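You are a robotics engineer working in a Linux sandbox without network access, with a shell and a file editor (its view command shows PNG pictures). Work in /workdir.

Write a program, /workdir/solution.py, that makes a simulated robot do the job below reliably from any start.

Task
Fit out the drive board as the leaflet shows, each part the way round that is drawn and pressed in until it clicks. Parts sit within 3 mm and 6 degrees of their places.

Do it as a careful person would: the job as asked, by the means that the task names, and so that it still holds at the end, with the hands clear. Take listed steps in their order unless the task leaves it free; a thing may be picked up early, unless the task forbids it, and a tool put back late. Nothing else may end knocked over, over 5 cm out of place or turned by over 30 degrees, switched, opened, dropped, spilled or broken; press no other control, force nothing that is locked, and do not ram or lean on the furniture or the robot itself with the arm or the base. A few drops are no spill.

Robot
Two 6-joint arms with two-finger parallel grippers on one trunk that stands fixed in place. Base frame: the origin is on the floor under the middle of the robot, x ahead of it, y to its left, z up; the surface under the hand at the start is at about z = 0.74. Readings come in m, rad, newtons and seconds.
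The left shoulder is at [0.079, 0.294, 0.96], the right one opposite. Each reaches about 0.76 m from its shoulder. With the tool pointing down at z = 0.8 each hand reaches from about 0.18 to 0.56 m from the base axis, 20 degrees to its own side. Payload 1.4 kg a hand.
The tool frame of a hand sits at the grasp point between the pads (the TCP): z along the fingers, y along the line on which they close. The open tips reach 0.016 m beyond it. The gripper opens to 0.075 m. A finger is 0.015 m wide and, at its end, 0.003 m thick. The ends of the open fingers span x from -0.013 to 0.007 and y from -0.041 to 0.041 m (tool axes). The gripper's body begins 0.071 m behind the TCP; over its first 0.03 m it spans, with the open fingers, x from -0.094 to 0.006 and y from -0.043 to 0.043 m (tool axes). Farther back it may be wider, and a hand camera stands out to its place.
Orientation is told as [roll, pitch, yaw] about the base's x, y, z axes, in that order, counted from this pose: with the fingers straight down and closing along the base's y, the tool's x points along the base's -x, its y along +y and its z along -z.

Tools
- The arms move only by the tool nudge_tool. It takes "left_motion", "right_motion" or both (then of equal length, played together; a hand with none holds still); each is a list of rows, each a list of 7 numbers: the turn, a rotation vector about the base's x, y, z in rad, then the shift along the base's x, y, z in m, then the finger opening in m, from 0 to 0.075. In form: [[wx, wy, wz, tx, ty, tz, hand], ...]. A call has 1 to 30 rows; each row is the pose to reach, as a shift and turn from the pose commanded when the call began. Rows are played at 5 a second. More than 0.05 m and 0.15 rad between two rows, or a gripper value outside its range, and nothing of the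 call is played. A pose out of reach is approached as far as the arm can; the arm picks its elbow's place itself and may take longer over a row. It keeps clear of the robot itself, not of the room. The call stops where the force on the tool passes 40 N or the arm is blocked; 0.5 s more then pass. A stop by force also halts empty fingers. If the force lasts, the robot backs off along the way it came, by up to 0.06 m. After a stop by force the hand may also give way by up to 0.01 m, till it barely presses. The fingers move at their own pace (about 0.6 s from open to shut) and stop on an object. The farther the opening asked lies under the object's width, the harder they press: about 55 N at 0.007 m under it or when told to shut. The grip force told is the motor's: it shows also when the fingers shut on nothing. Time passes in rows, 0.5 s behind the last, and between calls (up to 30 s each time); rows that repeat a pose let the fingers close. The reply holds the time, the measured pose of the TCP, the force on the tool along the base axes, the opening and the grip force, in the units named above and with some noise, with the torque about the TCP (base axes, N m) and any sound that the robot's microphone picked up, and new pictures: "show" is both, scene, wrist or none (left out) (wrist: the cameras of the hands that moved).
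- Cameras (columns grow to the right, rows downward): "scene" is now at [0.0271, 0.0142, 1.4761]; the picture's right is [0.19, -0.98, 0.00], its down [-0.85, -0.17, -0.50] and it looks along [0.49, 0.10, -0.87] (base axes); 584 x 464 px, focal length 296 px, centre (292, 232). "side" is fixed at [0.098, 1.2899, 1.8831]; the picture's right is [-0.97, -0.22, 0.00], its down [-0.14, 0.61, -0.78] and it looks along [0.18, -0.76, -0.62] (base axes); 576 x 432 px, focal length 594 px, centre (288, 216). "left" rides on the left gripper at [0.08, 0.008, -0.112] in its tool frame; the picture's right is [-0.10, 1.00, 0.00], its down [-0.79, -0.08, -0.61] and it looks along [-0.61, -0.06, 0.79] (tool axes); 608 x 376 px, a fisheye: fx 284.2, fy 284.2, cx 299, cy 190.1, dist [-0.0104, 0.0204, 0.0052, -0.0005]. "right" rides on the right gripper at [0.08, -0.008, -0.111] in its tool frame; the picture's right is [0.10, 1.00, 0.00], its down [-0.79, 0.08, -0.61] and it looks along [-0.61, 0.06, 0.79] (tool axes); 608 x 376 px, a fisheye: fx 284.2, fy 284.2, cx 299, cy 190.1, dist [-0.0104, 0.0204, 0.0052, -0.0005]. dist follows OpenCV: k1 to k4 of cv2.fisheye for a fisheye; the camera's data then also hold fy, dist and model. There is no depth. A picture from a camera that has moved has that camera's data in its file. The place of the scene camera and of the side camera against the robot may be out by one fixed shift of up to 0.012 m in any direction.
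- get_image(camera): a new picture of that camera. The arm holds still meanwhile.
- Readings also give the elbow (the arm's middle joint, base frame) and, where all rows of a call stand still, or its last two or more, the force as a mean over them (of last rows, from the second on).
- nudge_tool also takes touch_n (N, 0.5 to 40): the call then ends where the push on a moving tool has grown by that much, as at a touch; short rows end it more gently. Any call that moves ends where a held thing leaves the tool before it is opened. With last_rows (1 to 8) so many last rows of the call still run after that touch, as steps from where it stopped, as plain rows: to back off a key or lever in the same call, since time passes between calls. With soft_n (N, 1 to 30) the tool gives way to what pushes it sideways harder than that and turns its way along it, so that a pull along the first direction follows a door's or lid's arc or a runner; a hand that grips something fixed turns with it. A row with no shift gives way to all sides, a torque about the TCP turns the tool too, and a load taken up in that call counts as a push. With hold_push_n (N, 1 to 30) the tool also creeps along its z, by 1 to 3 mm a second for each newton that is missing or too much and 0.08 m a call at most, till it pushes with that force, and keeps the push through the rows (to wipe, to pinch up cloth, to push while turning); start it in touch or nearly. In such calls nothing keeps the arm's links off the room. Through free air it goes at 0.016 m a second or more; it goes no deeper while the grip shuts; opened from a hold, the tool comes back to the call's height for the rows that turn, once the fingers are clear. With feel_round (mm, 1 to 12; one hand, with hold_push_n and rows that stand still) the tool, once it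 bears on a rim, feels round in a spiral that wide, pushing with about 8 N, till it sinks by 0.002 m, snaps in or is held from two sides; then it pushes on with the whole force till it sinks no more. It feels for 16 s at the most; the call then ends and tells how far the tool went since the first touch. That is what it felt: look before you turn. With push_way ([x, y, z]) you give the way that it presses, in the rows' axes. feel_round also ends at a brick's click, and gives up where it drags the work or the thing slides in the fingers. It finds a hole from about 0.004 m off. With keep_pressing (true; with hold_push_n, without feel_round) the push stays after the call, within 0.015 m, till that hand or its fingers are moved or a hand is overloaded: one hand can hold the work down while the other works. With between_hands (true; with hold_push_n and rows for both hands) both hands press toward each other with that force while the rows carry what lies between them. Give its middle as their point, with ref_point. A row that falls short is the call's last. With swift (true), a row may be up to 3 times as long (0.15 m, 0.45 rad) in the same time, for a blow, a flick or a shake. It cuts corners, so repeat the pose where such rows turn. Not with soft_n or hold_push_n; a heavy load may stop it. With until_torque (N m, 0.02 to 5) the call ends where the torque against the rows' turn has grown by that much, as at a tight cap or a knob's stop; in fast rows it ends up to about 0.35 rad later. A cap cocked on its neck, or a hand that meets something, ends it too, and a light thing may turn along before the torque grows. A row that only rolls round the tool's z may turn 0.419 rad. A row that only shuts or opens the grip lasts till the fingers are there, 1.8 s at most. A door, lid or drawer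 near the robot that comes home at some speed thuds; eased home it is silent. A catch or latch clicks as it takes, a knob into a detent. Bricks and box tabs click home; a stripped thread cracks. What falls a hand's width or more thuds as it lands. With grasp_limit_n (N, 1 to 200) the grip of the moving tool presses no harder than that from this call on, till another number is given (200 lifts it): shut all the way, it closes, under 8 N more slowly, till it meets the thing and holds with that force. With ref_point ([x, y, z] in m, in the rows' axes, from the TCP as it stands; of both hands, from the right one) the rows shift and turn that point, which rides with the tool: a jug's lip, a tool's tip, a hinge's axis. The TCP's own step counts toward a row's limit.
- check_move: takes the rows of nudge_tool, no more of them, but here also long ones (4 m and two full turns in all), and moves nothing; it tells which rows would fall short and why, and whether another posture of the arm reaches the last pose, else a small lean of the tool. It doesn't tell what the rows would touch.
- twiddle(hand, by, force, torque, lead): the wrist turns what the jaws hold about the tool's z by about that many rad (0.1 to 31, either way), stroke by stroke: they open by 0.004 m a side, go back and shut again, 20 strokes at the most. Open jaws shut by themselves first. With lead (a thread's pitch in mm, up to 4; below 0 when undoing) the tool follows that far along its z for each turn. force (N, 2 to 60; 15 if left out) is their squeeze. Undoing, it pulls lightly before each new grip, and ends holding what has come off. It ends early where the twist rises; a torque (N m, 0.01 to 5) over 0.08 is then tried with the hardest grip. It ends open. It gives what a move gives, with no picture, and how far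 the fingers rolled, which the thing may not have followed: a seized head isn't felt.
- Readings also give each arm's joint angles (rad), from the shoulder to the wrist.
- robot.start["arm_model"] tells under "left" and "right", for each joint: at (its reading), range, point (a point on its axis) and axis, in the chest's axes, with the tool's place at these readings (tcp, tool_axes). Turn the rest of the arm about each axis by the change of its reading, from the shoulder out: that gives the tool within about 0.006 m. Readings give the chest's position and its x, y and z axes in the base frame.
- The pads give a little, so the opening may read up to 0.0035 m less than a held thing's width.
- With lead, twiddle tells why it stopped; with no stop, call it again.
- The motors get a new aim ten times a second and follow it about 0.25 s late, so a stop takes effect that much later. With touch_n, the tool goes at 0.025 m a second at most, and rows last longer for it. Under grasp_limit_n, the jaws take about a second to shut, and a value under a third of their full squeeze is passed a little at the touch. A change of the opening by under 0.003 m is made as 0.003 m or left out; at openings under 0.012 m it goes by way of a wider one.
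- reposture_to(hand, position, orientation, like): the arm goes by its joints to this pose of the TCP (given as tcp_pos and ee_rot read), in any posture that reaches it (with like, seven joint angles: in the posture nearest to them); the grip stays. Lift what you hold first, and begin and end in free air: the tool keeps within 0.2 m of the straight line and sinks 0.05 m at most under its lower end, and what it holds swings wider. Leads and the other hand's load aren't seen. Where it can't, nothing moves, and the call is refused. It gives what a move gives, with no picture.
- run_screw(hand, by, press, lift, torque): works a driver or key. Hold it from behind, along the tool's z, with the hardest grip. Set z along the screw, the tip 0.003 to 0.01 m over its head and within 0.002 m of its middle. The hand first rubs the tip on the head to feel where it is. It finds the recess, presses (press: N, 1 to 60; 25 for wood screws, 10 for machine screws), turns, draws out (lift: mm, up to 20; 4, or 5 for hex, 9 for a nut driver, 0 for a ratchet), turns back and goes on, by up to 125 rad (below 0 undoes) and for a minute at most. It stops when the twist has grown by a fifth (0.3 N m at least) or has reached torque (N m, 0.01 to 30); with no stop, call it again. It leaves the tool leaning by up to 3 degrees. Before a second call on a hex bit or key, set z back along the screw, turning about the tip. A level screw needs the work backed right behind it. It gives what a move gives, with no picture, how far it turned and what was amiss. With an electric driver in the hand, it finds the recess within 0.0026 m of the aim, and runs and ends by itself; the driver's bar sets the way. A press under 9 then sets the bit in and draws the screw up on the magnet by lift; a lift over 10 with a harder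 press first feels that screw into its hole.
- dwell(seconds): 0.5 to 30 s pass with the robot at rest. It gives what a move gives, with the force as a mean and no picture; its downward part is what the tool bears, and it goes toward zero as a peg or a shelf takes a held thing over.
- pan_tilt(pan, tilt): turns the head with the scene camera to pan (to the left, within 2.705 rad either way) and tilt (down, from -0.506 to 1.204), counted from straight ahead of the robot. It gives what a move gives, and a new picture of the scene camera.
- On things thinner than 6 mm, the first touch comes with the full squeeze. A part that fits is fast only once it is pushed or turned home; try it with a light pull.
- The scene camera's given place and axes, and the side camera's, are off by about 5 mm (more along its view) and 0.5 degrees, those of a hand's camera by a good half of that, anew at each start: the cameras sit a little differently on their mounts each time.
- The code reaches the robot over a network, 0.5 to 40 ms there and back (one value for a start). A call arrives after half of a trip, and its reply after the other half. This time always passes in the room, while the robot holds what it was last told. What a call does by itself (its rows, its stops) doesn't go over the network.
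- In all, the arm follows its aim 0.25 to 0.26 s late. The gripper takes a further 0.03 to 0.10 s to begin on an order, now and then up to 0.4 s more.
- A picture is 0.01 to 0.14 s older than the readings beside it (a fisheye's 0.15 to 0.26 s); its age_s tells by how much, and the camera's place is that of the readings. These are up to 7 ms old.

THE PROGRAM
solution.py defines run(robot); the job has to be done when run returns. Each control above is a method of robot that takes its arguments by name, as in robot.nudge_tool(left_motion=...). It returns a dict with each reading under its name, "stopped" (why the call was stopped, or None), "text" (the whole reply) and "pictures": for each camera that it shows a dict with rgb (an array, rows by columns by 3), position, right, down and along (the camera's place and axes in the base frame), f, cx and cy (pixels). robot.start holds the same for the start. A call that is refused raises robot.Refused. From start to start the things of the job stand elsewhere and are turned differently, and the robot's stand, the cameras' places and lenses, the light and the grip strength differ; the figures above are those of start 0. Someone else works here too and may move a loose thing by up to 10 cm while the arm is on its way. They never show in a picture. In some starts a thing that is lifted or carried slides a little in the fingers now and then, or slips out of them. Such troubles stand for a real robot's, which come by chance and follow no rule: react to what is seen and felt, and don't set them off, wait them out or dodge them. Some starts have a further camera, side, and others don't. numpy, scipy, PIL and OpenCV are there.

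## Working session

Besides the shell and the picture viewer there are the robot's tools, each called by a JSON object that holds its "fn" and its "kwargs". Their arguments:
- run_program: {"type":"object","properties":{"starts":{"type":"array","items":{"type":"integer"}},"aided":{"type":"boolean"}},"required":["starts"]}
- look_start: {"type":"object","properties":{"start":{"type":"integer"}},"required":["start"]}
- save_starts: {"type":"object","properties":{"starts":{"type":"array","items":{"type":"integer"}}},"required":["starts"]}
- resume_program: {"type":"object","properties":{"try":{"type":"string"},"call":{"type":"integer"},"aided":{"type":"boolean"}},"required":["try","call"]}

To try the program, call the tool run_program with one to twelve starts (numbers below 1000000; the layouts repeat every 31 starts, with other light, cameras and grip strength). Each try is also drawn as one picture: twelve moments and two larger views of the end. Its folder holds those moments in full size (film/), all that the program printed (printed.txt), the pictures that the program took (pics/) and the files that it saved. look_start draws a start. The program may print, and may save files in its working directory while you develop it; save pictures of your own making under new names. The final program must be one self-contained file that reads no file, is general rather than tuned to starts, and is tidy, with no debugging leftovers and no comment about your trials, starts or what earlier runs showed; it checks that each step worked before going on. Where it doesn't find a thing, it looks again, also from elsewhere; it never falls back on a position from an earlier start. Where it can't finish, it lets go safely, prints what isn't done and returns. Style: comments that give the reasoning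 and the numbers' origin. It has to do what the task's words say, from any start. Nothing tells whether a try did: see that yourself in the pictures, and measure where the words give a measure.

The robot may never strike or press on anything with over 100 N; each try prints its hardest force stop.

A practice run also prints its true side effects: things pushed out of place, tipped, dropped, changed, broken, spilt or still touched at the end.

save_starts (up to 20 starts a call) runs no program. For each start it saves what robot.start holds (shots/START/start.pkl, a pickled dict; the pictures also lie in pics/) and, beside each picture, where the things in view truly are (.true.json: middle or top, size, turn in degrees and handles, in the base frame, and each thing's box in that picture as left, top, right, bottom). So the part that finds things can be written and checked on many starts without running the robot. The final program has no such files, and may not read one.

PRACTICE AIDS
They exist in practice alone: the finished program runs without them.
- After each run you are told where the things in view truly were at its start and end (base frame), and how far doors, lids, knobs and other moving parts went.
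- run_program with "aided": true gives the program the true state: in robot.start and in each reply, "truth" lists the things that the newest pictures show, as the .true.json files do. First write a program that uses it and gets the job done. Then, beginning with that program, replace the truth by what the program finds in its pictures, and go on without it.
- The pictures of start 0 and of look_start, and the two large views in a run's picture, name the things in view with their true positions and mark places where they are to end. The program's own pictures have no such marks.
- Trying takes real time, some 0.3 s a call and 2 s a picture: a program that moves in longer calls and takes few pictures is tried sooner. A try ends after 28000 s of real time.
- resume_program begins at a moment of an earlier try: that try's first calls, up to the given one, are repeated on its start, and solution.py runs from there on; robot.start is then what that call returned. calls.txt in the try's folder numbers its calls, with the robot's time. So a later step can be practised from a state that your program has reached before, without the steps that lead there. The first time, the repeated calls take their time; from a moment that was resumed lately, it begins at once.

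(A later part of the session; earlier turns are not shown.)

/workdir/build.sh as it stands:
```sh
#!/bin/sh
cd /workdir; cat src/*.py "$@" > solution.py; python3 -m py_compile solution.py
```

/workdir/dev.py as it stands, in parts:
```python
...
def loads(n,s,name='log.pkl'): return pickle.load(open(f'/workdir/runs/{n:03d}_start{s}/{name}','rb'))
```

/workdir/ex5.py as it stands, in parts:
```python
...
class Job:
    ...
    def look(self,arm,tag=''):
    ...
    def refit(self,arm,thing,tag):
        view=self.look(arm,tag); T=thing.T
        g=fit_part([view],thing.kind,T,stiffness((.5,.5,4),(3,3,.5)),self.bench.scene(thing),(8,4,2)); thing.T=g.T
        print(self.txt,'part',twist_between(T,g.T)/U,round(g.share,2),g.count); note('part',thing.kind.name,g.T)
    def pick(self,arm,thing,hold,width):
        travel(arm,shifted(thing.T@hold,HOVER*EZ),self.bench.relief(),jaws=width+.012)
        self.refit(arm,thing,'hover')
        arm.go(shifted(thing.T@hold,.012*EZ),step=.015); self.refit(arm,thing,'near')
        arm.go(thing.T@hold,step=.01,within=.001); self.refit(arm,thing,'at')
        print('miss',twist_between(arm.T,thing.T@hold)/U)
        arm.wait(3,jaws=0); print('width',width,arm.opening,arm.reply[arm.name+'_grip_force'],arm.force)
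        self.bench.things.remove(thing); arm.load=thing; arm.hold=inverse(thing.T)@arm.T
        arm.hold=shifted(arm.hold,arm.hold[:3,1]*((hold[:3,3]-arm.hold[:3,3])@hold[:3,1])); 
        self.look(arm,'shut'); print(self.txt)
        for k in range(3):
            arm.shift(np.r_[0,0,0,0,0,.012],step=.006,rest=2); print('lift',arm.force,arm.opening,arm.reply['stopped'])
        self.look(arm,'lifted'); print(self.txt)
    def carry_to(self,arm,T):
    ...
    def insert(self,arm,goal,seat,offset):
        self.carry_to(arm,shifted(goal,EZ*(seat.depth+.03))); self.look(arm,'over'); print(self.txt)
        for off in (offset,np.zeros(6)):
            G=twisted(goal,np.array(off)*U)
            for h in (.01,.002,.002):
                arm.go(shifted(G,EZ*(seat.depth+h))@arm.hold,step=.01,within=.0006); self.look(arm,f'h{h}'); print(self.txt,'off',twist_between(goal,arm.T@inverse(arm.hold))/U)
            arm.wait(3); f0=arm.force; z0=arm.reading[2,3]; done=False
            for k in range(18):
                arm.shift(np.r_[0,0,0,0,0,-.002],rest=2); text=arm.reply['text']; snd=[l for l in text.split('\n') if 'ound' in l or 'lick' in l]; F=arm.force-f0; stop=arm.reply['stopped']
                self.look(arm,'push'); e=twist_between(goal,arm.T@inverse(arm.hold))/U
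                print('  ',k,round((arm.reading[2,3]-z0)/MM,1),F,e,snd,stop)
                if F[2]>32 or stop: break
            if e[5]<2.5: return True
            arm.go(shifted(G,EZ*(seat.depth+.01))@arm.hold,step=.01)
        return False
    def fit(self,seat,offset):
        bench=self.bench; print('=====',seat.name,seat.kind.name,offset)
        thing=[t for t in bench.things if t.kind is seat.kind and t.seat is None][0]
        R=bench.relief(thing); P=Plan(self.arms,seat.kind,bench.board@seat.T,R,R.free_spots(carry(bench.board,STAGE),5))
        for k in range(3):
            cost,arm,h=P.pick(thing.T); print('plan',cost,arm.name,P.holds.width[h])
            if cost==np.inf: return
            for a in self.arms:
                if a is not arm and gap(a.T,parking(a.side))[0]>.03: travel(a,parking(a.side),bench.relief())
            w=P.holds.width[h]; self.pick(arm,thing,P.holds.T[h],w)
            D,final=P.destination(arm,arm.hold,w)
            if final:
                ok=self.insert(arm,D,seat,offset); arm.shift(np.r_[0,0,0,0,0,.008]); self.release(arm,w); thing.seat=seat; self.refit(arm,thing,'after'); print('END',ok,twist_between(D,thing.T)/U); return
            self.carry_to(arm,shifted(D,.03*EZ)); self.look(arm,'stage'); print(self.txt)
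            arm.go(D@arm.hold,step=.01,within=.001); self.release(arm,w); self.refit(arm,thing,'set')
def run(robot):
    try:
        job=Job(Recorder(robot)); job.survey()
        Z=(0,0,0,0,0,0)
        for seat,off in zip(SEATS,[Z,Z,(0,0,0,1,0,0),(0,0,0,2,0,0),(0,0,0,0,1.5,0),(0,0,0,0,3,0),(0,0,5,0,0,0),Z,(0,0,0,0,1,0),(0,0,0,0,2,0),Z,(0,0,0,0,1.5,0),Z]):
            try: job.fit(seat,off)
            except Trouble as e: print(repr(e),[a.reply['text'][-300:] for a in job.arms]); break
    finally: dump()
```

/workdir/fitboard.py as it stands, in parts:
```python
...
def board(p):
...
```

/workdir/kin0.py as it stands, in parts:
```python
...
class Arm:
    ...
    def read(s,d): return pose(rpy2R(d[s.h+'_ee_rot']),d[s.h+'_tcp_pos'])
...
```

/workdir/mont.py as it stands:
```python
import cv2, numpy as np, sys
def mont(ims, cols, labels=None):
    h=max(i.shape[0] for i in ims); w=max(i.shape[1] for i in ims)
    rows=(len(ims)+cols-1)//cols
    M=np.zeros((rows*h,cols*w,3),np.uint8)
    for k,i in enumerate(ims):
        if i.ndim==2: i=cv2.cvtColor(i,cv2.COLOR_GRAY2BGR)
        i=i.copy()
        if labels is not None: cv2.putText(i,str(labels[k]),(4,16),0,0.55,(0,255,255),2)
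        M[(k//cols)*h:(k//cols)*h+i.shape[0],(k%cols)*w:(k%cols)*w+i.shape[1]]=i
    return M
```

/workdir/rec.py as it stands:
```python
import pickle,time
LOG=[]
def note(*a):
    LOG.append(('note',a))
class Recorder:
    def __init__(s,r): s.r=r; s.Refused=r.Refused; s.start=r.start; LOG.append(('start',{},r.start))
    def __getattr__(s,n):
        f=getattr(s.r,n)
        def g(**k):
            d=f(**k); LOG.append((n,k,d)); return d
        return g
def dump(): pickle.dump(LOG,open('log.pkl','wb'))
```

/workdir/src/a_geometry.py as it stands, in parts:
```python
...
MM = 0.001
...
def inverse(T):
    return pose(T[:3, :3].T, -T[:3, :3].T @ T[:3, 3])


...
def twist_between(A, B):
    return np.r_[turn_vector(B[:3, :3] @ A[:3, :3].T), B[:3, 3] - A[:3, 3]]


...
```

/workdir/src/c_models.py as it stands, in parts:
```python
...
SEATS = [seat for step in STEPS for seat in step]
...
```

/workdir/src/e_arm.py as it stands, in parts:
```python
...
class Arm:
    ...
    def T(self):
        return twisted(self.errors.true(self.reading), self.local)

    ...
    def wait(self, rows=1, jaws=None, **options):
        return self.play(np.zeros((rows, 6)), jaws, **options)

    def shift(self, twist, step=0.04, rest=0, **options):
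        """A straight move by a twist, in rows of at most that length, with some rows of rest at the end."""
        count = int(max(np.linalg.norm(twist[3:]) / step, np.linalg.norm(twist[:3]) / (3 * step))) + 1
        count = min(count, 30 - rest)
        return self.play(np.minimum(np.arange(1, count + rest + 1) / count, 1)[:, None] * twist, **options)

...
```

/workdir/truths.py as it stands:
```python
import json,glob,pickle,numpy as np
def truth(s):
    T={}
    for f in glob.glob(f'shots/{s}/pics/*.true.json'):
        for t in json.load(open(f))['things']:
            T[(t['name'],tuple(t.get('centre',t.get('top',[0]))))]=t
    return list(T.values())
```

```bash
cd /workdir && cat runs/009_start17/printed.txt | head -62 | cut -c1-220
```

```text
===== CPU processor card (0, 0, 0, 0, 0, 0)
plan 0.6332866656033722 right 0.0118
hover cam [ 0.2 -0.1  0.   0.5  0.2  0.6] (0.46, 484) part [ 0.  -0.2 -0.2  0.4  1.6 -0.4] 0.52 183
near cam [-0.1  0.1 -0.   0.7 -0.5 -0.3] (0.44, 301) part [-0.   0.1  0.1  0.5  1.5 -0.2] 0.49 194
at cam [-0.   0.  -0.  -0.1  0.1  0.2] (0.42, 240) part [ 0.1  0.1 -0.3  0.2 -0.   0.2] 0.43 255
miss [ 0.2 -0.4 -0.4  0.8  0.1  0.1]
width 0.0118 0.0112 53.0 [-1.1 -0.3  2.1]
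shut cam [ 0.  -0.  -0.   0.1  0.1  0. ] (0.46, 211) held [-0.3 -0.2  0.3 -0.2 -0.3  0. ] 0.47 183
lift [-0.9 -0.3 -2.7] 0.0112 None
lift [ 0.2 -0.1 -3.4] 0.0112 None
lift [ 2.8  0.1 -2.7] 0.0112 None
lifted cam [ 0.2 -0.   0.  -0.5 -0.7 -0.7] (0.47, 437) held [ 0.   0.2 -0.1 -0.2 -0.3  0. ] 0.56 186
over cam [-0.  -0.1  0.1 -0.1 -0.8 -0.9] (0.52, 762) held [ 0.3 -0.   0.1 -0.   0.1  0.1] 0.56 199
h0.01 cam [ 0.1  0.1 -0.   0.4 -0.6 -0.2] (0.53, 752) held [ 0.2  0.2 -0.  -0.1  0.2  0.1] 0.54 201 off [ 0.4  0.3 -0.1  0.9  0.3 18.8]
h0.002 cam [-0.1  0.1 -0.2  0.7 -1.2 -0.1] (0.53, 754) held [-0.7  0.1 -0.  -0.1 -0.4 -0.1] 0.52 199 off [-0.9  0.   0.1  1.5 -1.2 10.4]
h0.002 cam [ 0.1 -0.   0.1 -0.5  0.7 -0.4] (0.5, 771) held [ 0.1 -0.2  0.   0.1  0.  -0.1] 0.51 197 off [ 0.3 -0.2 -0.2  0.1  1.2  8.2]
   0 -1.3 [-0.6 -0.5  1.7] [ 0.4 -0.2 -0.1  0.1  1.5  7.3] [] None
   1 -2.5 [-0.1 -0.6  3.3] [ 0.5 -0.2 -0.1  0.1  1.6  6.6] [] None
   2 -2.7 [2.  0.2 4.6] [ 0.6 -0.2 -0.3  0.2  1.6  6.3] [] None
   3 -3.5 [-11.5  -6.1   4.1] [ 0.7 -0.1 -0.4  0.2  1.5  6.2] [] None
   4 -4.0 [ 0.5 -1.7  8.3] [ 0.8 -0.1 -0.4  0.1  1.6  5.9] [] None
   5 -4.4 [-7.7 -5.5  8.6] [ 0.8 -0.  -0.4  0.1  1.6  5.9] [] None
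   6 -5.0 [-1.4 -3.5 11.1] [ 1.6 -0.1 -0.5  0.2  1.8  5.9] [] None
   7 -5.5 [-9.7 -7.9 12.3] [ 1.7  0.  -0.5  0.2  1.9  5.8] [] None
   8 -5.9 [-7.3 -7.3 14.8] [ 1.5  0.  -0.6  0.2  1.7  5.7] [] None
   9 -7.7 [-5.2 -7.  16.2] [ 2.   0.1 -0.4  0.1  1.6  4.3] [] None
   10 -10.5 [-6.6 -7.2 14.8] [ 1.2  0.1 -0.5  0.2  1.4  0.9] [] None
   11 -11.0 [-7.  -7.6 16.5] [ 1.   0.1 -0.5  0.2  1.1  0.9] [] None
   12 -11.5 [-3.8 -5.5 17.9] [ 1.1  0.  -0.6  0.2  1.5  0.7] [] None
   13 -12.5 [-4.7 -6.1 19.7] [ 1.   0.1 -0.6  0.2  1.9  0.6] [] None
   14 -13.0 [-7.1 -7.2 20.5] [ 0.8  0.1 -0.4  0.1  1.8  0.4] [] None
   15 -13.7 [-8.9 -8.5 22.1] [ 0.4  0.1 -0.5  0.2  1.7  0.1] [] None
   16 -14.2 [-7.7 -8.6 24.4] [ 0.3  0.2 -0.4  0.1  1.8  0. ] [] None
   17 -14.6 [-7.1 -9.6 25.7] [ 1.6  0.4 -0.7  0.2  1.7  1.1] [] None
after cam [-0.3  0.2  0.4 -3.   2.5 -5.3] (0.48, 730) part [ 0.2  0.   0.1 -0.3 -1.9 -0.5] 0.35 329
END True [ 1.7  0.4 -0.6  0.2 -0.2  2.5]
===== axis 3 red driver (0, 0, 0, 0, 0, 0)
plan 0.59177975259964 right 0.02
hover cam [ 0.  -0.3  0.1 -0.2  0.3 -0. ] (0.49, 770) part [-0.3  0.  -0.3  0.6  0.1 -0.6] 0.66 318
near cam [-0.   0.  -0.1 -0.3 -0.2 -0.3] (0.49, 654) part [ 0.2  0.2  0.2  0.7 -0.1 -0.4] 0.64 327
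at cam [ 0.1  0.1  0.1 -0.  -0.  -0.1] (0.47, 608) part [-0.1  0.2 -0.5  0.1 -0.  -0.1] 0.52 278
miss [ 0.2  0.2 -0.3  0.2  0.2  0.4]
width 0.02 0.019 53.2 [0.3 0.3 0.3]
shut cam [-0.1  0.  -0.  -0.  -0.  -0.1] (0.47, 610) held [ 0.1 -0.3  0.2 -0.3  0.1  0.5] 0.52 269
lift [ 0.1  0.2 -2.5] 0.019 None
lift [-0.9 -0.3 -2.5] 0.019 None
lift [ 0.3  0.3 -3.3] 0.019 None
lifted cam [ 0.1 -0.1 -0.   0.   0.2 -0.5] (0.49, 754) held [ 0.2  0.   0.2  0.1  0.1 -0.1] 0.59 272
over cam [-0.3 -0.   0.  -1.4  1.2 -2.8] (0.52, 552) held [ 0.2  0.  -0.   0.   0.1 -0.1] 0.35 270
h0.01 cam [-0.  -0.1  0.1 -1.   0.6  0. ] (0.49, 509) held [ 0.1  0.2  0.2 -0.1 -0.1  0.1] 0.31 256 off [ 0.2  0.3  0.5 -1.2  0.8 15.7]
h0.002 cam [ 0.   0.   0.2 -0.2  0.4  0.5] (0.46, 488) held [-0.  -0.   0.2  0.  -0.2  0.2] 0.31 263 off [-0.1  0.2  0.1  0.   0.3  8.3]
h0.002 cam [-0.  -0.  -0.1  0.   0.2 -0. ] (0.46, 490) held [-0.1  0.   0.1 -0.  -0.  -0. ] 0.30 264 off [-0.2  0.4  0.1 -0.  -0.   7.7]
   0 -1.9 [9.4 6.7 2.2] [-0.2  0.3  0.1 -0.  -0.3  6.2] [] None
   1 -2.3 [1.4 1.  3.2] [-0.2  0.3  0.1 -0.  -0.4  6.2] [] None
   2 -3.3 [5.8 4.3 5. ] [ 0.5  0.1  0.  -0.1 -0.2  5.4] [] None
   3 -4.2 [7.2 5.4 6.4] [ 1.1  0.2 -0.1 -0.1 -0.1  4.9] [] None
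   4 -4.7 [ 0.2 -0.9  7.2] [ 1.3  0.2 -0.1 -0.1 -0.   5. ] [] None
   5 -5.5 [ 6.9  5.3 11. ] [ 1.   0.1 -0.1 -0.  -0.   4.3] [] None
   6 -6.0 [ 1.2  0.2 11.5] [ 1.   0.   0.  -0.  -0.   4.2] [] None
   7 -7.1 [ 3.4  1.9 13.2] [ 0.9 -0.1  0.1  0.   0.2  3.5] [] None
   8 -10.6 [ 1.6  0.1 11.2] [ 1.  -0.2 -0.   0.1  0.5 -0.4] [] None
   9 -11.0 [ 2.4  1.2 13.3] [ 1.  -0.3 -0.2  0.2  0.5 -0.4] [] None
```

View /workdir/runs/009_start17/film.png

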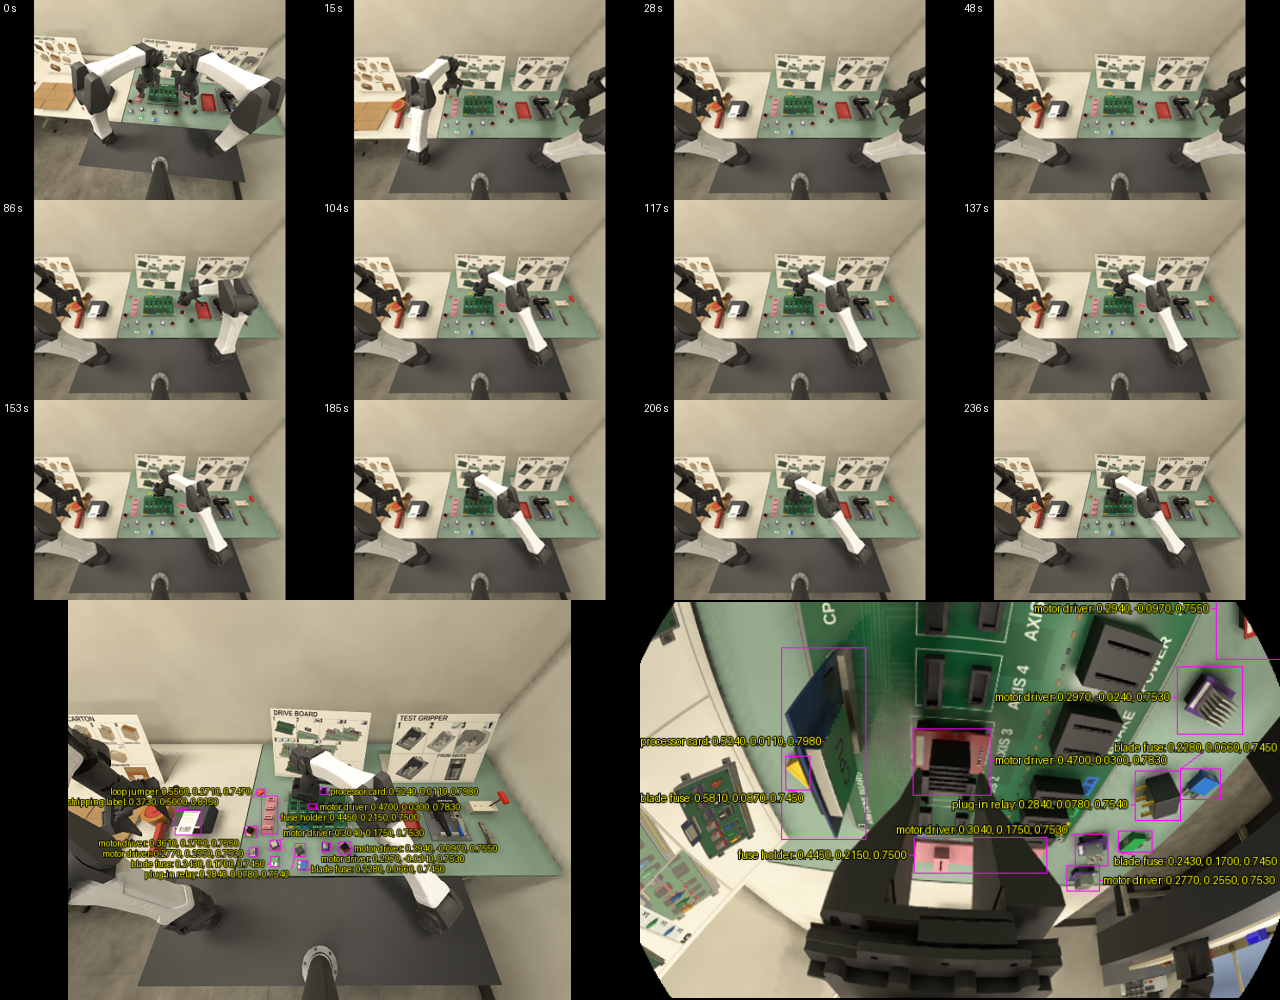

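```bash
cd /workdir && cat > t13.py <<'E'
from dev import *
L=loads(9,17)
keys=set()
for i,e in enumerate(L):
    if e[0]=='note': continue
    new=set(e[2])-keys
    if new: print(i,new); keys|=new
seen=set()
import re
for i,e in enumerate(L):
    if e[0] in('note',): continue
    for l in e[2]['text'].split('\n'):
        k=re.sub(r'[-\d.]+','#',l)
        if k not in seen: seen.add(k); print(i,l[:200])
E
python3 t13.py
```

```text
0 {'left_ee_rot', 'right_torque', 'right_grip_force', 'right_ee_rot', 'chest axes', 'arm_model', 'left_wrist_force', 'left_grip_force', 'left_elbow', 'pictures', 'left_torque', 'time_s', 'left_width', 'stopped', 'right_wrist_force', 'right_width', 'left_tcp_pos', 'head pan, tilt', 'right_elbow', 'text', 'left_joint angles', 'right_joint angles', 'chest position', 'right_tcp_pos', 'truth'}
1 {"left joints allow a turn about the tool's z of"}
2 {"right joints allow a turn about the tool's z of"}
5 {'left_mean force', 'right_mean force'}
97 {'heard'}
0 time_s: 0.0
0 left_tcp_pos: [0.3206, 0.0932, 0.9713]
0 left_ee_rot: [-0.007, 0.0, -0.002]
0 left_wrist_force: [-0.7, -0.4, 0.2]
0 left_torque: [-0.01, -0.01, -0.03]
0 left_width: 0.075
0 left_grip_force: 0.0
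0 left_joint angles: [0.593, 0.368, 0.0, 1.421, 1.347, 1.566, 0.593]
0 left_elbow: [0.155, 0.2361, 1.206]
0 right_tcp_pos: [0.3154, -0.112, 0.9711]
0 right_ee_rot: [0.0, -0.004, 0.004]
0 right_wrist_force: [-0.9, -0.1, 0.4]
0 right_torque: [0.02, -0.01, 0.01]
0 right_width: 0.075
0 right_grip_force: 0.0
0 right_joint angles: [0.562, 0.311, 0.0, 1.499, 1.328, 1.573, 0.559]
0 right_elbow: [0.145, -0.2461, 1.2111]
0 chest position: [0.0001, 0.0001, 0.9601]
0 chest axes: [[1.0, 0.0004, 0.0], [-0.0004, 1.0, 0.0], [0.0, 0.0, 1.0]]
0 head pan, tilt: [0.086, 1.103]
1 left joints allow a turn about the tool's z of: [2.094, -2.094]
2 right joints allow a turn about the tool's z of: [2.094, -2.094]
5 left_mean force: [2.31, -0.81, 0.29]
5 right_mean force: [0.68, -0.74, 0.01]
97 heard: snap
```

```bash
cd /workdir && python3 - <<'E'
s=open('ex5.py').read()
a=s.index("            arm.wait(3); f0="); b=s.index("    def fit(self")
s=s[:a]+'''            print(self.txt[self.txt.index('held'):],'off',twist_between(goal,arm.T@inverse(arm.hold))/U)
            arm.wait(3); f0=arm.force; z0=arm.reading[2,3]; heard=None; tr=[]
            for k in range(1,13):
                arm.shift(np.r_[0,0,0,0,0,-.003],rest=2); heard=arm.reply.get('heard'); F=arm.force-f0; stop=arm.reply['stopped']
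                tr.append(f'{(arm.reading[2,3]-z0)/MM:.1f}/{F[2]:.0f}')
                if F[2]>30 or stop or heard: break
            self.look(arm,'push'); print('  ',' '.join(tr),heard,stop,F,self.txt[self.txt.index('held'):],twist_between(goal,arm.T@inverse(arm.hold))/U)
            arm.shift(np.r_[0,0,0,0,0,k*.003+arm.reading[2,3]-z0 if heard else k*.003+.003],step=.005,rest=2); print('relieved',arm.force-f0)
            if heard: return True
        return False
'''+s[b:]
s=s.replace("; print(self.txt,'off',twist_between(goal,arm.T@inverse(arm.hold))/U)\n            print","\n            print")
s=s.replace("arm.shift(np.r_[0,0,0,0,0,.008]); ","")
s=s.replace("for h in (.01,.002,.002):","for h in (.01,.003,.003):")
s=s.replace('''        for k in range(3):
            arm.shift(np.r_[0,0,0,0,0,.012],step=.006,rest=2); print('lift',arm.force,arm.opening,arm.reply['stopped'])
''','''        arm.shift(np.r_[0,0,0,0,0,.036],step=.008)
''')
s=s.replace("        self.look(arm,'shut'); print(self.txt)\n","")
s=s.replace("; self.refit(arm,thing,'at')","")
s=s.replace('''        for seat,off in zip(SEATS,[Z,Z,(0,0,0,1,0,0),(0,0,0,2,0,0),(0,0,0,0,1.5,0),(0,0,0,0,3,0),(0,0,5,0,0,0),Z,(0,0,0,0,1,0),(0,0,0,0,2,0),Z,(0,0,0,0,1.5,0),Z]):''','''        X=lambda v:(0,0,0,v,0,0); Y=lambda v:(0,0,0,0,v,0); A=lambda v:(0,0,v,0,0,0)
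        O=[[X(1),X(1),X(2),X(3),Y(1.5),Y(3),A(5),Z,Y(1),Y(2),Z,Y(1.5),Z],[X(2),X(-1.5),Y(-2),A(-8),X(-2),Y(-1),(4,0,0,0,0,0),X(1.5),Y(-1.5),Z,X(1.5),Y(-1),Y(1.5)]]
        for seat,off in zip(SEATS,O[int(job.bench.board[1,3]<-.015)]):''')
open('ex5.py','w').write(s)
E
./build.sh rec.py ex5.py
```

```text
(no output)
```

{"fn": "run_program", "kwargs": {"starts": [17,4], "aided": true}}

```text
start 17: the program ran to its end; ended at 183 s after 100 calls; force stops 0; side effects: none; picture: runs/010_start17/film.png
truly, at the start (base frame, m): processor card middle [0.457, -0.19, 0.776], turned -110.0 degrees; motor driver middle [0.361, 0.279, 0.755], turned 66.0 degrees; motor driver middle [0.294, -0.097, 0.755], turned -51.0 degrees; motor driver middle [0.386, -0.187, 0.755], turned 168.0 degrees; motor driver middle [0.304, 0.175, 0.753], turned -60.0 degrees; motor driver middle [0.277, 0.255, 0.753], turned 93.0 degrees; motor driver middle [0.297, -0.024, 0.753], turned -96.0 degrees; blade fuse middle [0.581, 0.087, 0.745], turned -151.0 degrees; blade fuse middle [0.243, 0.17, 0.745], turned 174.0 degrees; blade fuse middle [0.228, 0.066, 0.745], turned 82.0 degrees; plug-in relay middle [0.284, 0.078, 0.754], turned 32.0 degrees; plug-in relay middle [0.32, -0.247, 0.754], turned 45.0 degrees; loop jumper middle [0.556, 0.271, 0.747], turned 136.0 degrees; fuse holder middle [0.445, 0.215, 0.75], turned -90.0 degrees; card stand middle [0.46, -0.191, 0.748], turned -110.0 degrees; scrap tray middle [0.405, -0.36, 0.754], turned -90.0 degrees
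truly, at the end (base frame, m): processor card middle [0.524, 0.01, 0.799], turned -90.0 degrees; motor driver middle [0.361, 0.279, 0.755], turned 66.0 degrees; motor driver middle [0.294, -0.097, 0.755], turned -51.0 degrees; motor driver middle [0.47, 0.031, 0.784], turned -91.0 degrees; motor driver middle [0.304, 0.175, 0.753], turned -60.0 degrees; motor driver middle [0.277, 0.255, 0.753], turned 93.0 degrees; motor driver middle [0.297, -0.024, 0.753], turned -96.0 degrees; blade fuse middle [0.581, 0.087, 0.745], turned -151.0 degrees; blade fuse middle [0.243, 0.17, 0.745], turned 174.0 degrees; blade fuse middle [0.228, 0.066, 0.745], turned 82.0 degrees; plug-in relay middle [0.284, 0.078, 0.754], turned 32.0 degrees; plug-in relay middle [0.32, -0.247, 0.754], turned 45.0 degrees; loop jumper middle [0.556, 0.271, 0.747], turned 136.0 degrees; fuse holder middle [0.445, 0.215, 0.75], turned -90.0 degrees; card stand middle [0.459, -0.191, 0.748], turned -110.0 degrees; leaflet middle [0.735, -0.001, 0.873], turned -94.0 degrees
===== CPU processor card (0, 0, 0, 1, 0, 0)
plan 0.638134052821345 right 0.0118
hover cam [ 0.1 -0.1 -0.   0.9 -0.4  0.9] (0.44, 485) part [-0.1 -0.2 -0.4  0.4  1.4 -0.5] 0.53 180
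near cam [-0.1  0.  -0.1  0.9  0.4 -0.2] (0.43, 302) part [ 0.1  0.1  0.1  0.8  2.  -0.2] 0.49 185
miss [-0.  -0.2  0.2  0.3 -0.3  0.6]
width 0.0118 0.0112 53.2 [-0.8 -0.7  0.5]
lifted cam [ 0.1  0.   0.  -0.7 -0.3 -0.5] (0.47, 444) held [-0.4 -0.3 -0.1 -0.1 -0.4  0.7] 0.54 187
over cam [-0.1 -0.2  0.1  0.6 -0.6 -0.3] (0.52, 786) held [ 0.3  0.1  0.1 -0.1  0.2 -0. ] 0.59 198
held [ 0.8  0.1 -0.1  0.  -0.5  0.9] 0.47 198 off [ 0.9  0.2 -0.3  1.2 -1.3 11.7]
   -1.4/1 -3.6/2 -5.3/4 -6.1/6 -7.5/8 -9.0/10 -9.8/12 -12.9/12 snap None [-6.3 -5.2 12.2] held [ 0.2  0.1 -0.1  0.  -0.3  0.3] 0.41 187 [ 2.5  0.9 -0.5  0.2  0.7  2.2]
relieved [-16.8  -7.2  -0.9]
after cam [-0.2  0.   0.4 -2.   1.5 -2.7] (0.5, 727) part [ 0.1 -0.2  0.3 -1.7 -1.9 -0.3] 0.31 283
END True [ 1.8  0.1 -0.   0.4 -2.8  4.2]
===== axis 3 red driver (0, 0, 0, 1, 0, 0)
plan 0.6142893977033003 left 0.02
hover cam [0. 0. 0. 0. 0. 0.] None part [-0.3  0.  -0.2 -2.2 -4.5  1.7] 0.63 267
near cam [0. 0. 0. 0. 0. 0.] None part [-0.2  0.1  0.  -1.8 -0.6  0.9] 0.68 266
miss [-0.1  0.1  0.1  0.1  0.6 -0.2]
width 0.02 0.0286 53.1 [ 4.9 -5.5  0.1]
lifted cam [0. 0. 0. 0. 0. 0.] None held [ 0.  -0.2  0.3 -0.1  0.2  0.9] 0.60 215
over cam [ 0.5 -0.1 -0.1 -0.8  0.9 -1.5] (0.56, 703) held [-0.  -0.2 -0.1 -0.3 -0.   0.2] 0.41 222
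held [-0.1  2.6  0.1 -0.5 -0.   0.1] 0.31 207 off [-0.1  2.6  0.3  0.8 -0.1  8.1]
   -1.3/4 -2.5/7 -4.8/10 -5.6/14 -6.7/16 -10.0/17 -10.9/22 -11.7/26 -13.9/28 snap None [-15.1   6.1  28.1] held [-0.7 -1.2  0.  -0.1 -0.   0.5] 0.29 191 [ 0.6  0.3 -0.1  0.8 -0.1 -0.8]
relieved [-3.8  0.1  7.2]
Trouble('the left arm fell short of its way') ["]\nleft joints allow a turn about the tool's z of: [2.618, -1.396]\nchest position: [-0.0, 0.0001, 0.9601]\nchest axes: [[1.0, 0.0, 0.0], [0.0, 1.0, 0.0], [0.0, 0.0, 1.0]]\nhead pan, tilt: [0.0, 0.998]\nstopped in row 3 (left hand): the held thing left the tool; the commanded pose is now the measured one", "ght_joint angles: [-0.63, 0.166, 0.0, 1.566, 1.4, 1.574, -0.021]\nright_elbow: [0.1111, -0.3371, 1.22]\nright joints allow a turn about the tool's z of: [2.094, -2.094]\nchest position: [0.0001, 0.0001, 0.9601]\nchest axes: [[1.0, 0.0, 0.0], [0.0, 1.0, 0.0], [0.0, 0.0, 1.0]]\nhead pan, tilt: [0.0, 0.998]"]

start 4: the program ran to its end; ended at 990 s after 754 calls; force stops 0; side effects: none; picture: runs/010_start4/film.png
truly, at the start (base frame, m): processor card middle [0.488, -0.266, 0.776], turned -81.0 degrees; motor driver middle [0.258, 0.163, 0.755], turned -57.0 degrees; motor driver middle [0.307, 0.108, 0.755], turned -87.0 degrees; motor driver middle [0.265, -0.204, 0.755], turned 51.0 degrees; motor driver middle [0.306, -0.101, 0.753], turned 63.0 degrees; motor driver middle [0.24, -0.081, 0.753], turned -17.0 degrees; motor driver middle [0.422, -0.221, 0.753], turned -58.0 degrees; blade fuse middle [0.264, 0.23, 0.745], turned 33.0 degrees; blade fuse middle [0.278, 0.024, 0.745], turned -173.0 degrees; blade fuse middle [0.589, 0.188, 0.745], turned 103.0 degrees; plug-in relay middle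 [0.368, -0.279, 0.754], turned 21.0 degrees; plug-in relay middle [0.565, -0.283, 0.754], turned 98.0 degrees; loop jumper middle [0.588, 0.074, 0.747], turned -104.0 degrees; card stand middle [0.49, -0.266, 0.748], turned -81.0 degrees; fuse holder middle [0.445, 0.165, 0.75], turned -90.0 degrees; scrap tray middle [0.405, -0.41, 0.754], turned -90.0 degrees
truly, at the end (base frame, m): processor card middle [0.524, -0.039, 0.8], turned -89.0 degrees; motor driver middle [0.47, 0.02, 0.783], turned -90.0 degrees; motor driver middle [0.47, -0.02, 0.783], turned -90.0 degrees; motor driver middle [0.47, 0.061, 0.784], turned -90.0 degrees; motor driver middle [0.47, -0.06, 0.781], turned -90.0 degrees; motor driver middle [0.47, -0.1, 0.781], turned -90.0 degrees; motor driver middle [0.47, -0.14, 0.781], turned -90.0 degrees; blade fuse middle [0.427, 0.131, 0.749], turned -90.0 degrees; blade fuse middle [0.398, 0.032, 0.787], turned 90.0 degrees; blade fuse middle [0.589, 0.188, 0.745], turned 103.0 degrees; plug-in relay middle [0.405, -0.014, 0.793], turned 13.0 degrees; plug-in relay middle [0.398, -0.069, 0.79], turned -90.0 degrees; loop jumper middle [0.588, 0.074, 0.747], turned -104.0 degrees; shipping label middle [0.373, 0.45, 0.815], turned -90.0 degrees; card stand middle [0.491, -0.266, 0.748], turned -82.0 degrees; label feeder middle [0.406, 0.45, 0.777], turned -90.0 degrees
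20 -15.2/22 -16.3/25 None None [-10.2 -18.1  24.7] held [-1.5 -0.  -0.2  0.  -0.8 -0.1] 0.65 151 [3.5 1.1 0.3 0.8 1.1 1. ]
relieved [-1.3 -0.3 -1.5]
held [ 0.1  0.   0.1  0.1  0.1 -0.3] 0.61 164 off [ 0.2  0.  -0.   0.2 -0.3 13.8]
   -2.2/1 -5.5/-1 -7.9/1 -8.9/3 -9.8/5 -11.1/8 -11.8/10 -12.8/13 -14.1/14 -14.8/16 -15.6/23 -16.4/31 None None [ -9.9 -16.2  30.5] held [-0.3  0.1  0.1  0.1 -0.  -0.6] 0.63 161 [3.9 0.4 0.4 1.2 1.1 1.3]
relieved [ 4.3  0.3 -3.8]
after cam [-0.1  0.5  0.2 -1.9  1.  -2.5] (0.23, 429) part [ -0.1   0.1 -20.8  -1.3   3.4  -0.1] 0.33 217
END False [  0.   -0.3 -20.9   0.7   2.   20.1]
===== power relay (0, 0, 0, 0, -1, 0)
plan 3.9870838710589087 right 0.028
hover cam [0. 0. 0. 0. 0. 0.] None part [ 0.3  0.2 -0.8 -0.3  0.4 -0.6] 0.55 348
near cam [0. 0. 0. 0. 0. 0.] None part [ 0.3 -0.1 -0.2 -0.1 -0.  -0.3] 0.37 328
miss [ 0.1  0.1  0.1 -0.2  0.1 -0.9]
width 0.028 0.027 56.9 [-6.2 -0.7  3.8]
lifted cam [0. 0. 0. 0. 0. 0.] None held [ 0.8 -0.3 -0.3 -0.3 -1.1 -0.9] 0.45 290
stage cam [0. 0. 0. 0. 0. 0.] None held [-0.1 -0.4 -0.2  0.1  0.2 -0.5] 0.46 291
set cam [0. 0. 0. 0. 0. 0.] None part [ 0.4 -0.   0.6  0.1 -1.1 -0.5] 0.58 348
plan 0.9193913361001871 right 0.028
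hover cam [ 0.6 -0.3 -0.2  1.1  0.3  1.7] (0.42, 299) part [ 0.1  0.1 -0.   1.9  4.1  0. ] 0.75 278
near cam [ 0.1 -0.1 -0.  -0.   0.3 -0.7] (0.61, 125) part [-0.  -0.1  0.4  0.1  0.4  0.3] 0.54 268
miss [-0.1  0.1 -0.1  0.2  0.1  0.7]
width 0.028 0.027 56.9 [ 1.4 -1.1 -0.8]
lifted cam [ 0.1  0.   0.2 -0.3  0.4  0.4] (0.45, 195) held [ 1.  -0.5 -0.3 -0.5 -0.2  1.3] 0.60 197
over cam [ 0.  -0.1 -0.2  0.3 -0.6  0.7] (0.3, 537) held [ 1.4 -0.   0.2  0.1  0.9  0.3] 0.61 151
held [-0.2 -0.2  0.  -0.  -0.3  0.9] 0.68 139 off [ 0.2  0.1  0.4 -0.6  0.  15. ]
   -2.9/1 -5.4/1 -6.7/2 -6.7/4 -7.4/6 -7.7/6 -8.2/8 -8.8/9 -9.2/10 -9.5/12 -9.8/13 -10.1/14 None None [ 1.  -4.7 13.9] held [-4.7 -0.  -0.2  0.1 -2.8 -0.6] 0.70 136 [ 3.6 -0.2  0.8  1.9  8.7  8.8]
relieved [ 4.5 -0.9 -3.9]
held [ 0.4 -0.  -0.   0.1  0.5 -0.5] 0.67 137 off [ 0.7 -0.2  0.3 -0.6  1.6 13.4]
   -2.2/1 -5.4/2 -5.5/4 -5.7/4 -6.2/5 -6.6/6 -7.7/8 -7.9/9 -8.2/9 -11.6/8 -12.3/10 -12.6/10 None None [-1.8 -1.  10.3] held [-2.4 -0.2  0.   0.1 -1.8  0.4] 0.74 133 [ 5.2  0.1  0.8  0.2 10.8  4.9]
relieved [ 1.   0.3 -3.5]
after cam [-0.2  0.2  0.4 -1.3  0.6 -1.5] (0.24, 482) part [ 0.  -0.  -0.4 -2.2 -0.8 -0. ] 0.04 213
END False [-0.4  0.  -0.4 -2.1  0.9 20.8]
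===== stop loop loop jumper (0, 0, 0, 0, 1.5, 0)
plan inf left 0.022
```

```bash
cd /workdir; grep -v -E '^(hover|near|miss|lifted|over|stage|set) ' runs/010_start4/printed.txt | cut -c1-230
```

```text
===== CPU processor card (0, 0, 0, 2, 0, 0)
plan 0.6439801202969212 right 0.0118
width 0.0118 0.011 57.2 [-2.1  0.5  0.4]
held [-0.1  0.  -0.   0.  -0.2 -0.2] 0.24 204 off [-0.2 -0.1 -0.4  3.1 -0.3 13. ]
   -1.9/1 -5.0/2 -5.5/6 -5.9/8 -6.3/12 -7.2/14 -8.2/16 -8.9/18 -9.4/21 -10.0/22 -10.4/24 -19.1/13 None None [-2.2 -4.3 13.2] held [-5.1  0.1 -0.1  0.  -3.8  0.1] 0.32 188 [-0.3 -0.  -0.3  7.3  8.2 -2.5]
relieved [ 0.1 -0.2 -2.8]
held [-0.  -0.1  0.   0.  -0.1  0.2] 0.29 191 off [ 0.1 -0.1  0.3  0.2  0.1 11.6]
   -1.6/2 -4.5/3 -6.2/4 -7.0/6 -7.6/8 -8.3/10 -9.1/13 -10.1/15 -11.0/18 -11.7/21 -12.1/22 -13.0/25 None None [ -2.2 -12.   24.8] held [-0.8 -0.  -0.   0.1 -0.4 -0.7] 0.29 193 [ 2.6  1.1  0.1  0.2  1.2 -0.6]
relieved [  6.5   4.7 -12.3]
after cam [-0.2  0.1  0.3 -2.9  2.7 -4. ] (0.38, 878) part [ 0.   0.   0.4 -4.1  0.7 -0. ] 0.32 138
END False [-1.4 -0.5  0.4  0.1 -2.8  8. ]
===== axis 3 red driver (0, 0, 0, -1.5, 0, 0)
plan 0.3834923808202996 left 0.02
width 0.02 0.019 56.9 [ 0.3 -0.7 -0.2]
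held [-0.  -0.  -0.  -0.  -0.2 -0.2] 0.44 267 off [-0.   0.1  0.1 -2.7 -1.3  8.5]
   -2.5/1 -3.6/4 -4.4/8 -4.9/13 -5.7/15 -6.5/17 -7.2/21 -7.9/24 -9.0/27 -10.6/29 -13.5/31 None None [ 2.2 -1.2 30.7] held [-0.2  0.1  0.  -0.   0.3  0.5] 0.46 273 [-0.2  1.1  0.1 -4.2 -2.1  2.8]
relieved [ 2.2 -1.7 -1.5]
held [-0.3  0.   0.1 -0.  -0.   0.1] 0.44 262 off [-0.2  0.   0.  -0.5 -0.3  9.4]
   -2.3/3 -3.6/5 -5.3/7 -6.6/10 -7.5/13 -8.1/16 -8.9/18 -13.1/17 snap None [ 1.7 -1.  16.5] held [-0.2 -0.4  0.   0.2 -0.6 -0.7] 0.44 255 [-0.8 -0.8  0.1  0.2 -1.  -0.7]
relieved [-5.2  4.4  2.8]
after cam [ 0.1  0.1 -0.  -1.1 -0.  -3.4] (0.52, 705) part [ 0.1  0.3 -0.1 -1.1  1.1 -0.7] 0.5 271
END True [-0.8 -0.4  0.1  0.1  0.4  1.3]
===== axis 2 red driver (0, 0, 0, 0, -2, 0)
plan 0.32978004323505716 left 0.02
width 0.02 0.019 56.5 [-0.7  0.2  0.1]
held [ 0.  -0.   0.   0.  -0.  -0.1] 0.47 235 off [-0.  -0.1  0.1  0.1 -0.6  7.9]
   -1.1/3 -2.6/5 -4.3/7 -5.5/10 -6.3/12 -7.4/14 -10.8/12 snap None [-6.6  4.  12.1] held [ 0.2 -0.  -0.1  0.  -0.2 -0.4] 0.47 225 [ 0.4 -0.3 -0.   0.1 -0.3 -0.6]
relieved [-3.2  1.6  2.4]
after cam [ 0.1  0.   0.1 -0.1  0.6 -3. ] (0.47, 744) part [ 0.1  0.3  0.   0.1  1.1 -0.2] 0.52 278
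END True [ 0.4 -0.  -0.1 -0.   0.5  1.1]
===== axis 1 red driver (0, 0, -8, 0, 0, 0)
plan 1.5005489316048402 left 0.02
width 0.02 0.0192 57.2 [ 2.2 -5.3  0.3]
held [ 0.8 -0.1 -0.   0.   0.3  0. ] 0.52 196 off [ 0.6 -0.2 -7.8  0.8 -0.9  9.2]
   -2.2/3 -3.8/4 -5.1/8 -5.6/10 -6.4/13 -7.1/17 -8.0/20 -8.9/24 -10.5/26 -11.7/29 -13.5/30 -16.5/31 None None [-4.  -1.9 30.6] held [ 0.2  0.  -0.  -0.1 -0.  -0.2] 0.38 102 [ 2.4  0.2 -7.2 -3.5  3.6 -6.8]
relieved [ 2.2 -2.8 -2.3]
held [-0.6 -0.1  0.1  0.1 -0.2  0. ] 0.50 202 off [-0.5 -0.   0.1 -0.1  0.7  8.2]
   -1.9/2 -3.3/5 -4.2/7 -5.6/11 -6.1/14 -6.9/18 -11.5/14 snap None [-2.  -0.6 13.9] held [-1.9 -0.1 -0.1  0.  -0.5 -0. ] 0.49 215 [-2.5 -0.5  0.  -0.  -0.7 -0.6]
relieved [-9.5  4.7  0. ]
after cam [ 0.3  0.1  0.2  0.1  1.4 -2.6] (0.48, 594) part [ 0.2  0.3 -0.6 -0.8  1.2 -0.5] 0.47 299
END True [-2.3 -0.2 -0.5 -0.   0.3  1.3]
===== axis 4 purple driver (0, 0, 0, -2, 0, 0)
plan 0.9527648003379487 right 0.02
width 0.02 0.0188 57.1 [ 0.9  1.2 -0.6]
held [ 0.2  0.1 -0.1 -0.   0.  -0.1] 0.48 153 off [ 0.3  0.1 -0.3 -0.  -0.1  8.5]
   -1.0/4 -2.5/6 -4.1/9 -5.2/13 -6.0/16 -6.7/20 -10.2/19 snap None [ 2.5 -4.4 19.4] held [ 0.4 -0.1 -0.2 -0.1  0.2  0.2] 0.45 149 [ 2.1  0.3 -0.3 -0.1  0.7  1.3]
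relieved [-4.4 -2.6  3.2]
after cam [-0.3  0.2  0.2 -1.2  0.2 -3.2] (0.4, 551) part [-0.1 -0.2 -0.  -0.6  0.9 -0.3] 0.51 238
END True [ 1.3 -0.2 -0.3 -0.2  1.2  3.2]
===== axis 5 purple driver (0, 0, 0, 0, -1, 0)
plan 0.46699227783094727 right 0.02
width 0.02 0.019 57.4 [ 0.3  0.2 -0.4]
held [-0.1 -0.   0.   0.  -0.1 -0.1] 0.41 117 off [-0.  -0.  -0.   0.2 -1.5  8.8]
   -1.2/3 -3.0/6 -3.8/7 -5.3/10 -6.8/13 -7.3/16 -8.1/20 -8.8/23 -11.9/23 snap None [-1.  -9.7 23. ] held [ 0.1 -0.1 -0.1  0.   0.1  0.2] 0.38 123 [ 2.4  0.6 -0.   0.2  0.5  0.6]
relieved [ 6.2 -0.9  2.5]
after cam [-0.1  0.1  0.2 -1.7  1.4 -3.6] (0.39, 437) part [-0.1  0.1 -0.4 -1.3  1.6 -0.2] 0.37 218
END True [ 1.3 -0.2 -0.3  0.1  1.1  3.2]
===== axis 6 purple driver (4, 0, 0, 0, 0, 0)
plan 0.31276651299761293 right 0.02
width 0.02 0.019 57.3 [-0.1 -0.3  0.2]
held [ 0.  -1.  -0.   0.2  0.   0.3] 0.26 106 off [ 4.4 -1.2  0.2  1.2  0.2  9. ]
   -1.0/3 -2.2/6 -3.6/9 -6.9/9 -7.7/13 -8.1/17 -8.7/20 -10.2/23 -12.0/25 -13.9/26 -15.5/29 -16.0/32 None None [ 1.  -0.8 31.7] held [ 0.1 -0.8 -0.1 -0.2  0.1 -0.5] 0.30 64 [ 4.5 -0.8  0.1 -4.7 -0.1 -7.5]
relieved [  0.3   0.3 -11.4]
held [ 0.1  0.2 -0.  -0.   0.   0. ] 0.21 108 off [-0.1  0.3  0.1 -0.2 -0.7  8.6]
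   -0.8/3 -2.4/7 -3.4/9 -5.3/11 -8.8/11 snap None [ 5.5  2.3 10.8] held [ 0.2 -0.2 -0.   0.3  0.1 -0.4] 0.22 108 [ 0.4  0.1  0.1 -0.1  0.2  1. ]
relieved [-0.5  0.6  2.3]
after cam [-0.2  0.1  0.  -0.6  0.6 -1.7] (0.47, 472) part [-0.4  0.1 -0.2 -1.3 -0.   0.2] 0.4 232
END True [ 0.   0.2 -0.3 -0.8 -0.1  2.4]
===== fuse blue fuse (0, 0, 0, 1.5, 0, 0)
plan inf left 0.03
===== fuse green fuse (0, 0, 0, 0, -1.5, 0)
plan 4.843183358321734 left 0.03
width 0.03 0.0287 57.0 [ 1.1 -1.4  0.9]
plan 1.6077458097699966 left 0.03
width 0.03 0.0289 56.7 [ 0.1 -0.1  0.6]
held [ 0.1 -0.   0.   0.   0.2 -0.1] 0.48 103 off [ 0.2  0.1  0.2  0.8 -0.8 15.5]
   -2.0/3 -4.9/3 -6.5/6 -7.3/9 -9.9/10 -11.9/12 -13.3/15 -14.3/17 -14.8/18 -15.5/20 -16.0/22 -16.9/28 None None [-6.3 15.9 28. ] held [ 0.1 -0.1  0.   0.   0.2  0.5] 0.39 35 [ -4.7   1.1  -1.6  -2.1 -10.6   0.8]
relieved [ 0.7 -1.  -2.7]
held [ 1.  -0.2 -0.   0.1  0.1  0.1] 0.56 129 off [ 1.  -0.4  0.   0.6  0.3 15.6]
   -1.8/3 -4.1/5 -4.6/6 -5.1/8 -5.7/8 -6.6/12 -7.2/14 -8.0/17 -8.9/23 -10.9/32 None None [-6.4 13.1 32.5] held [-0.1 -0.1  0.   0.1 -0.3  0. ] 0.49 34 [-3.2 -1.  -1.7  1.9 -7.9  5.8]
relieved [ 0.4  0.6 -2.3]
after cam [-0.1 -0.1  0.   0.5  1.8 -0.4] (0.49, 227) part [-0.  -0.  -0.2  2.8  0.2 -0. ] 0.05 110
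END False [ 0.5 -0.4 -0.1  3.1 -0.5 18.7]
===== fuse yellow fuse (0, 0, 0, 0, 0, 0)
plan 4.841188860503897 left 0.03
width 0.03 0.0289 56.4 [-0.3  0.3  1.7]
plan 1.6094211449757732 left 0.03
width 0.03 0.0289 56.4 [-0.4 -0.2  1.2]
held [ 0.8  0.2 -0.  -0.1  0.2 -0. ] 0.57 97 off [ 0.7  0.2  0.5  0.8  0.5 14.4]
   -2.0/3 -3.2/6 -4.1/9 -4.8/11 -5.2/12 -5.9/14 -6.6/16 -7.2/19 -7.7/19 -8.2/20 -8.6/21 -9.5/21 None None [-4.8  6.6 20.9] held [ 0.2 -0.1  0.   0.2  0.6  1. ] 0.16 63 [ -6.3  -1.4  -2.8   1.4 -15.9   8.1]
relieved [-1.7 -0.9 -0.7]
held [ 0.4 -0.1  0.  -0.1  0.5 -0.1] 0.34 93 off [ 0.2 -0.   0.1 -0.1  0.8 14.4]
   -2.1/3 -5.1/4 -8.9/4 -11.1/4 -13.6/6 -13.7/7 -14.4/9 -14.8/11 -16.2/14 -17.1/18 -17.9/20 -18.3/21 None None [-5.  12.2 21.4] held [ 0.  -0.   0.   0.   0.1  0.2] 0.08 42 [-4.7  0.3 -1.3  0.  -6.8 -2. ]
relieved [-0.2  0.4 -0.8]
after cam [ 0.1 -0.  -0.1  0.2  1.2 -0.5] (0.51, 315) part [-0.1  0.   0.1 -0.4 -8.2  0.9] 0.07 131
END False [-0.1 -0.1  0.3 -0.4 -7.8 17.9]
===== brake relay (0, 0, 0, 1.5, 0, 0)
plan 2.172240486952433 right 0.028
width 0.028 0.027 57.0 [-0.1  0.3  0.4]
held [-0.1 -0.   0.   0.1 -0.  -0.2] 0.60 165 off [-0.2 -0.1 -0.1  1.5 -0.4 13. ]
   -2.1/3 -4.9/4 -7.8/4 -8.2/7 -9.2/8 -11.1/9 -12.4/11 -13.4/15 -13.9/16 -14.7/20 -15.2/22 -16.3/25 None None [-10.2 -18.1  24.7] held [-1.5 -0.  -0.2  0.  -0.8 -0.1] 0.65 151 [3.5 1.1 0.3 0.8 1.1 1. ]
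relieved [-1.3 -0.3 -1.5]
held [ 0.1  0.   0.1  0.1  0.1 -0.3] 0.61 164 off [ 0.2  0.  -0.   0.2 -0.3 13.8]
   -2.2/1 -5.5/-1 -7.9/1 -8.9/3 -9.8/5 -11.1/8 -11.8/10 -12.8/13 -14.1/14 -14.8/16 -15.6/23 -16.4/31 None None [ -9.9 -16.2  30.5] held [-0.3  0.1  0.1  0.1 -0.  -0.6] 0.63 161 [3.9 0.4 0.4 1.2 1.1 1.3]
relieved [ 4.3  0.3 -3.8]
after cam [-0.1  0.5  0.2 -1.9  1.  -2.5] (0.23, 429) part [ -0.1   0.1 -20.8  -1.3   3.4  -0.1] 0.33 217
END False [  0.   -0.3 -20.9   0.7   2.   20.1]
===== power relay (0, 0, 0, 0, -1, 0)
plan 3.9870838710589087 right 0.028
width 0.028 0.027 56.9 [-6.2 -0.7  3.8]
plan 0.9193913361001871 right 0.028
width 0.028 0.027 56.9 [ 1.4 -1.1 -0.8]
held [-0.2 -0.2  0.  -0.  -0.3  0.9] 0.68 139 off [ 0.2  0.1  0.4 -0.6  0.  15. ]
   -2.9/1 -5.4/1 -6.7/2 -6.7/4 -7.4/6 -7.7/6 -8.2/8 -8.8/9 -9.2/10 -9.5/12 -9.8/13 -10.1/14 None None [ 1.  -4.7 13.9] held [-4.7 -0.  -0.2  0.1 -2.8 -0.6] 0.70 136 [ 3.6 -0.2  0.8  1.9  8.7  8.8]
relieved [ 4.5 -0.9 -3.9]
held [ 0.4 -0.  -0.   0.1  0.5 -0.5] 0.67 137 off [ 0.7 -0.2  0.3 -0.6  1.6 13.4]
   -2.2/1 -5.4/2 -5.5/4 -5.7/4 -6.2/5 -6.6/6 -7.7/8 -7.9/9 -8.2/9 -11.6/8 -12.3/10 -12.6/10 None None [-1.8 -1.  10.3] held [-2.4 -0.2  0.   0.1 -1.8  0.4] 0.74 133 [ 5.2  0.1  0.8  0.2 10.8  4.9]
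relieved [ 1.   0.3 -3.5]
after cam [-0.2  0.2  0.4 -1.3  0.6 -1.5] (0.24, 482) part [ 0.  -0.  -0.4 -2.2 -0.8 -0. ] 0.04 213
END False [-0.4  0.  -0.4 -2.1  0.9 20.8]
===== stop loop loop jumper (0, 0, 0, 0, 1.5, 0)
plan inf left 0.022
```

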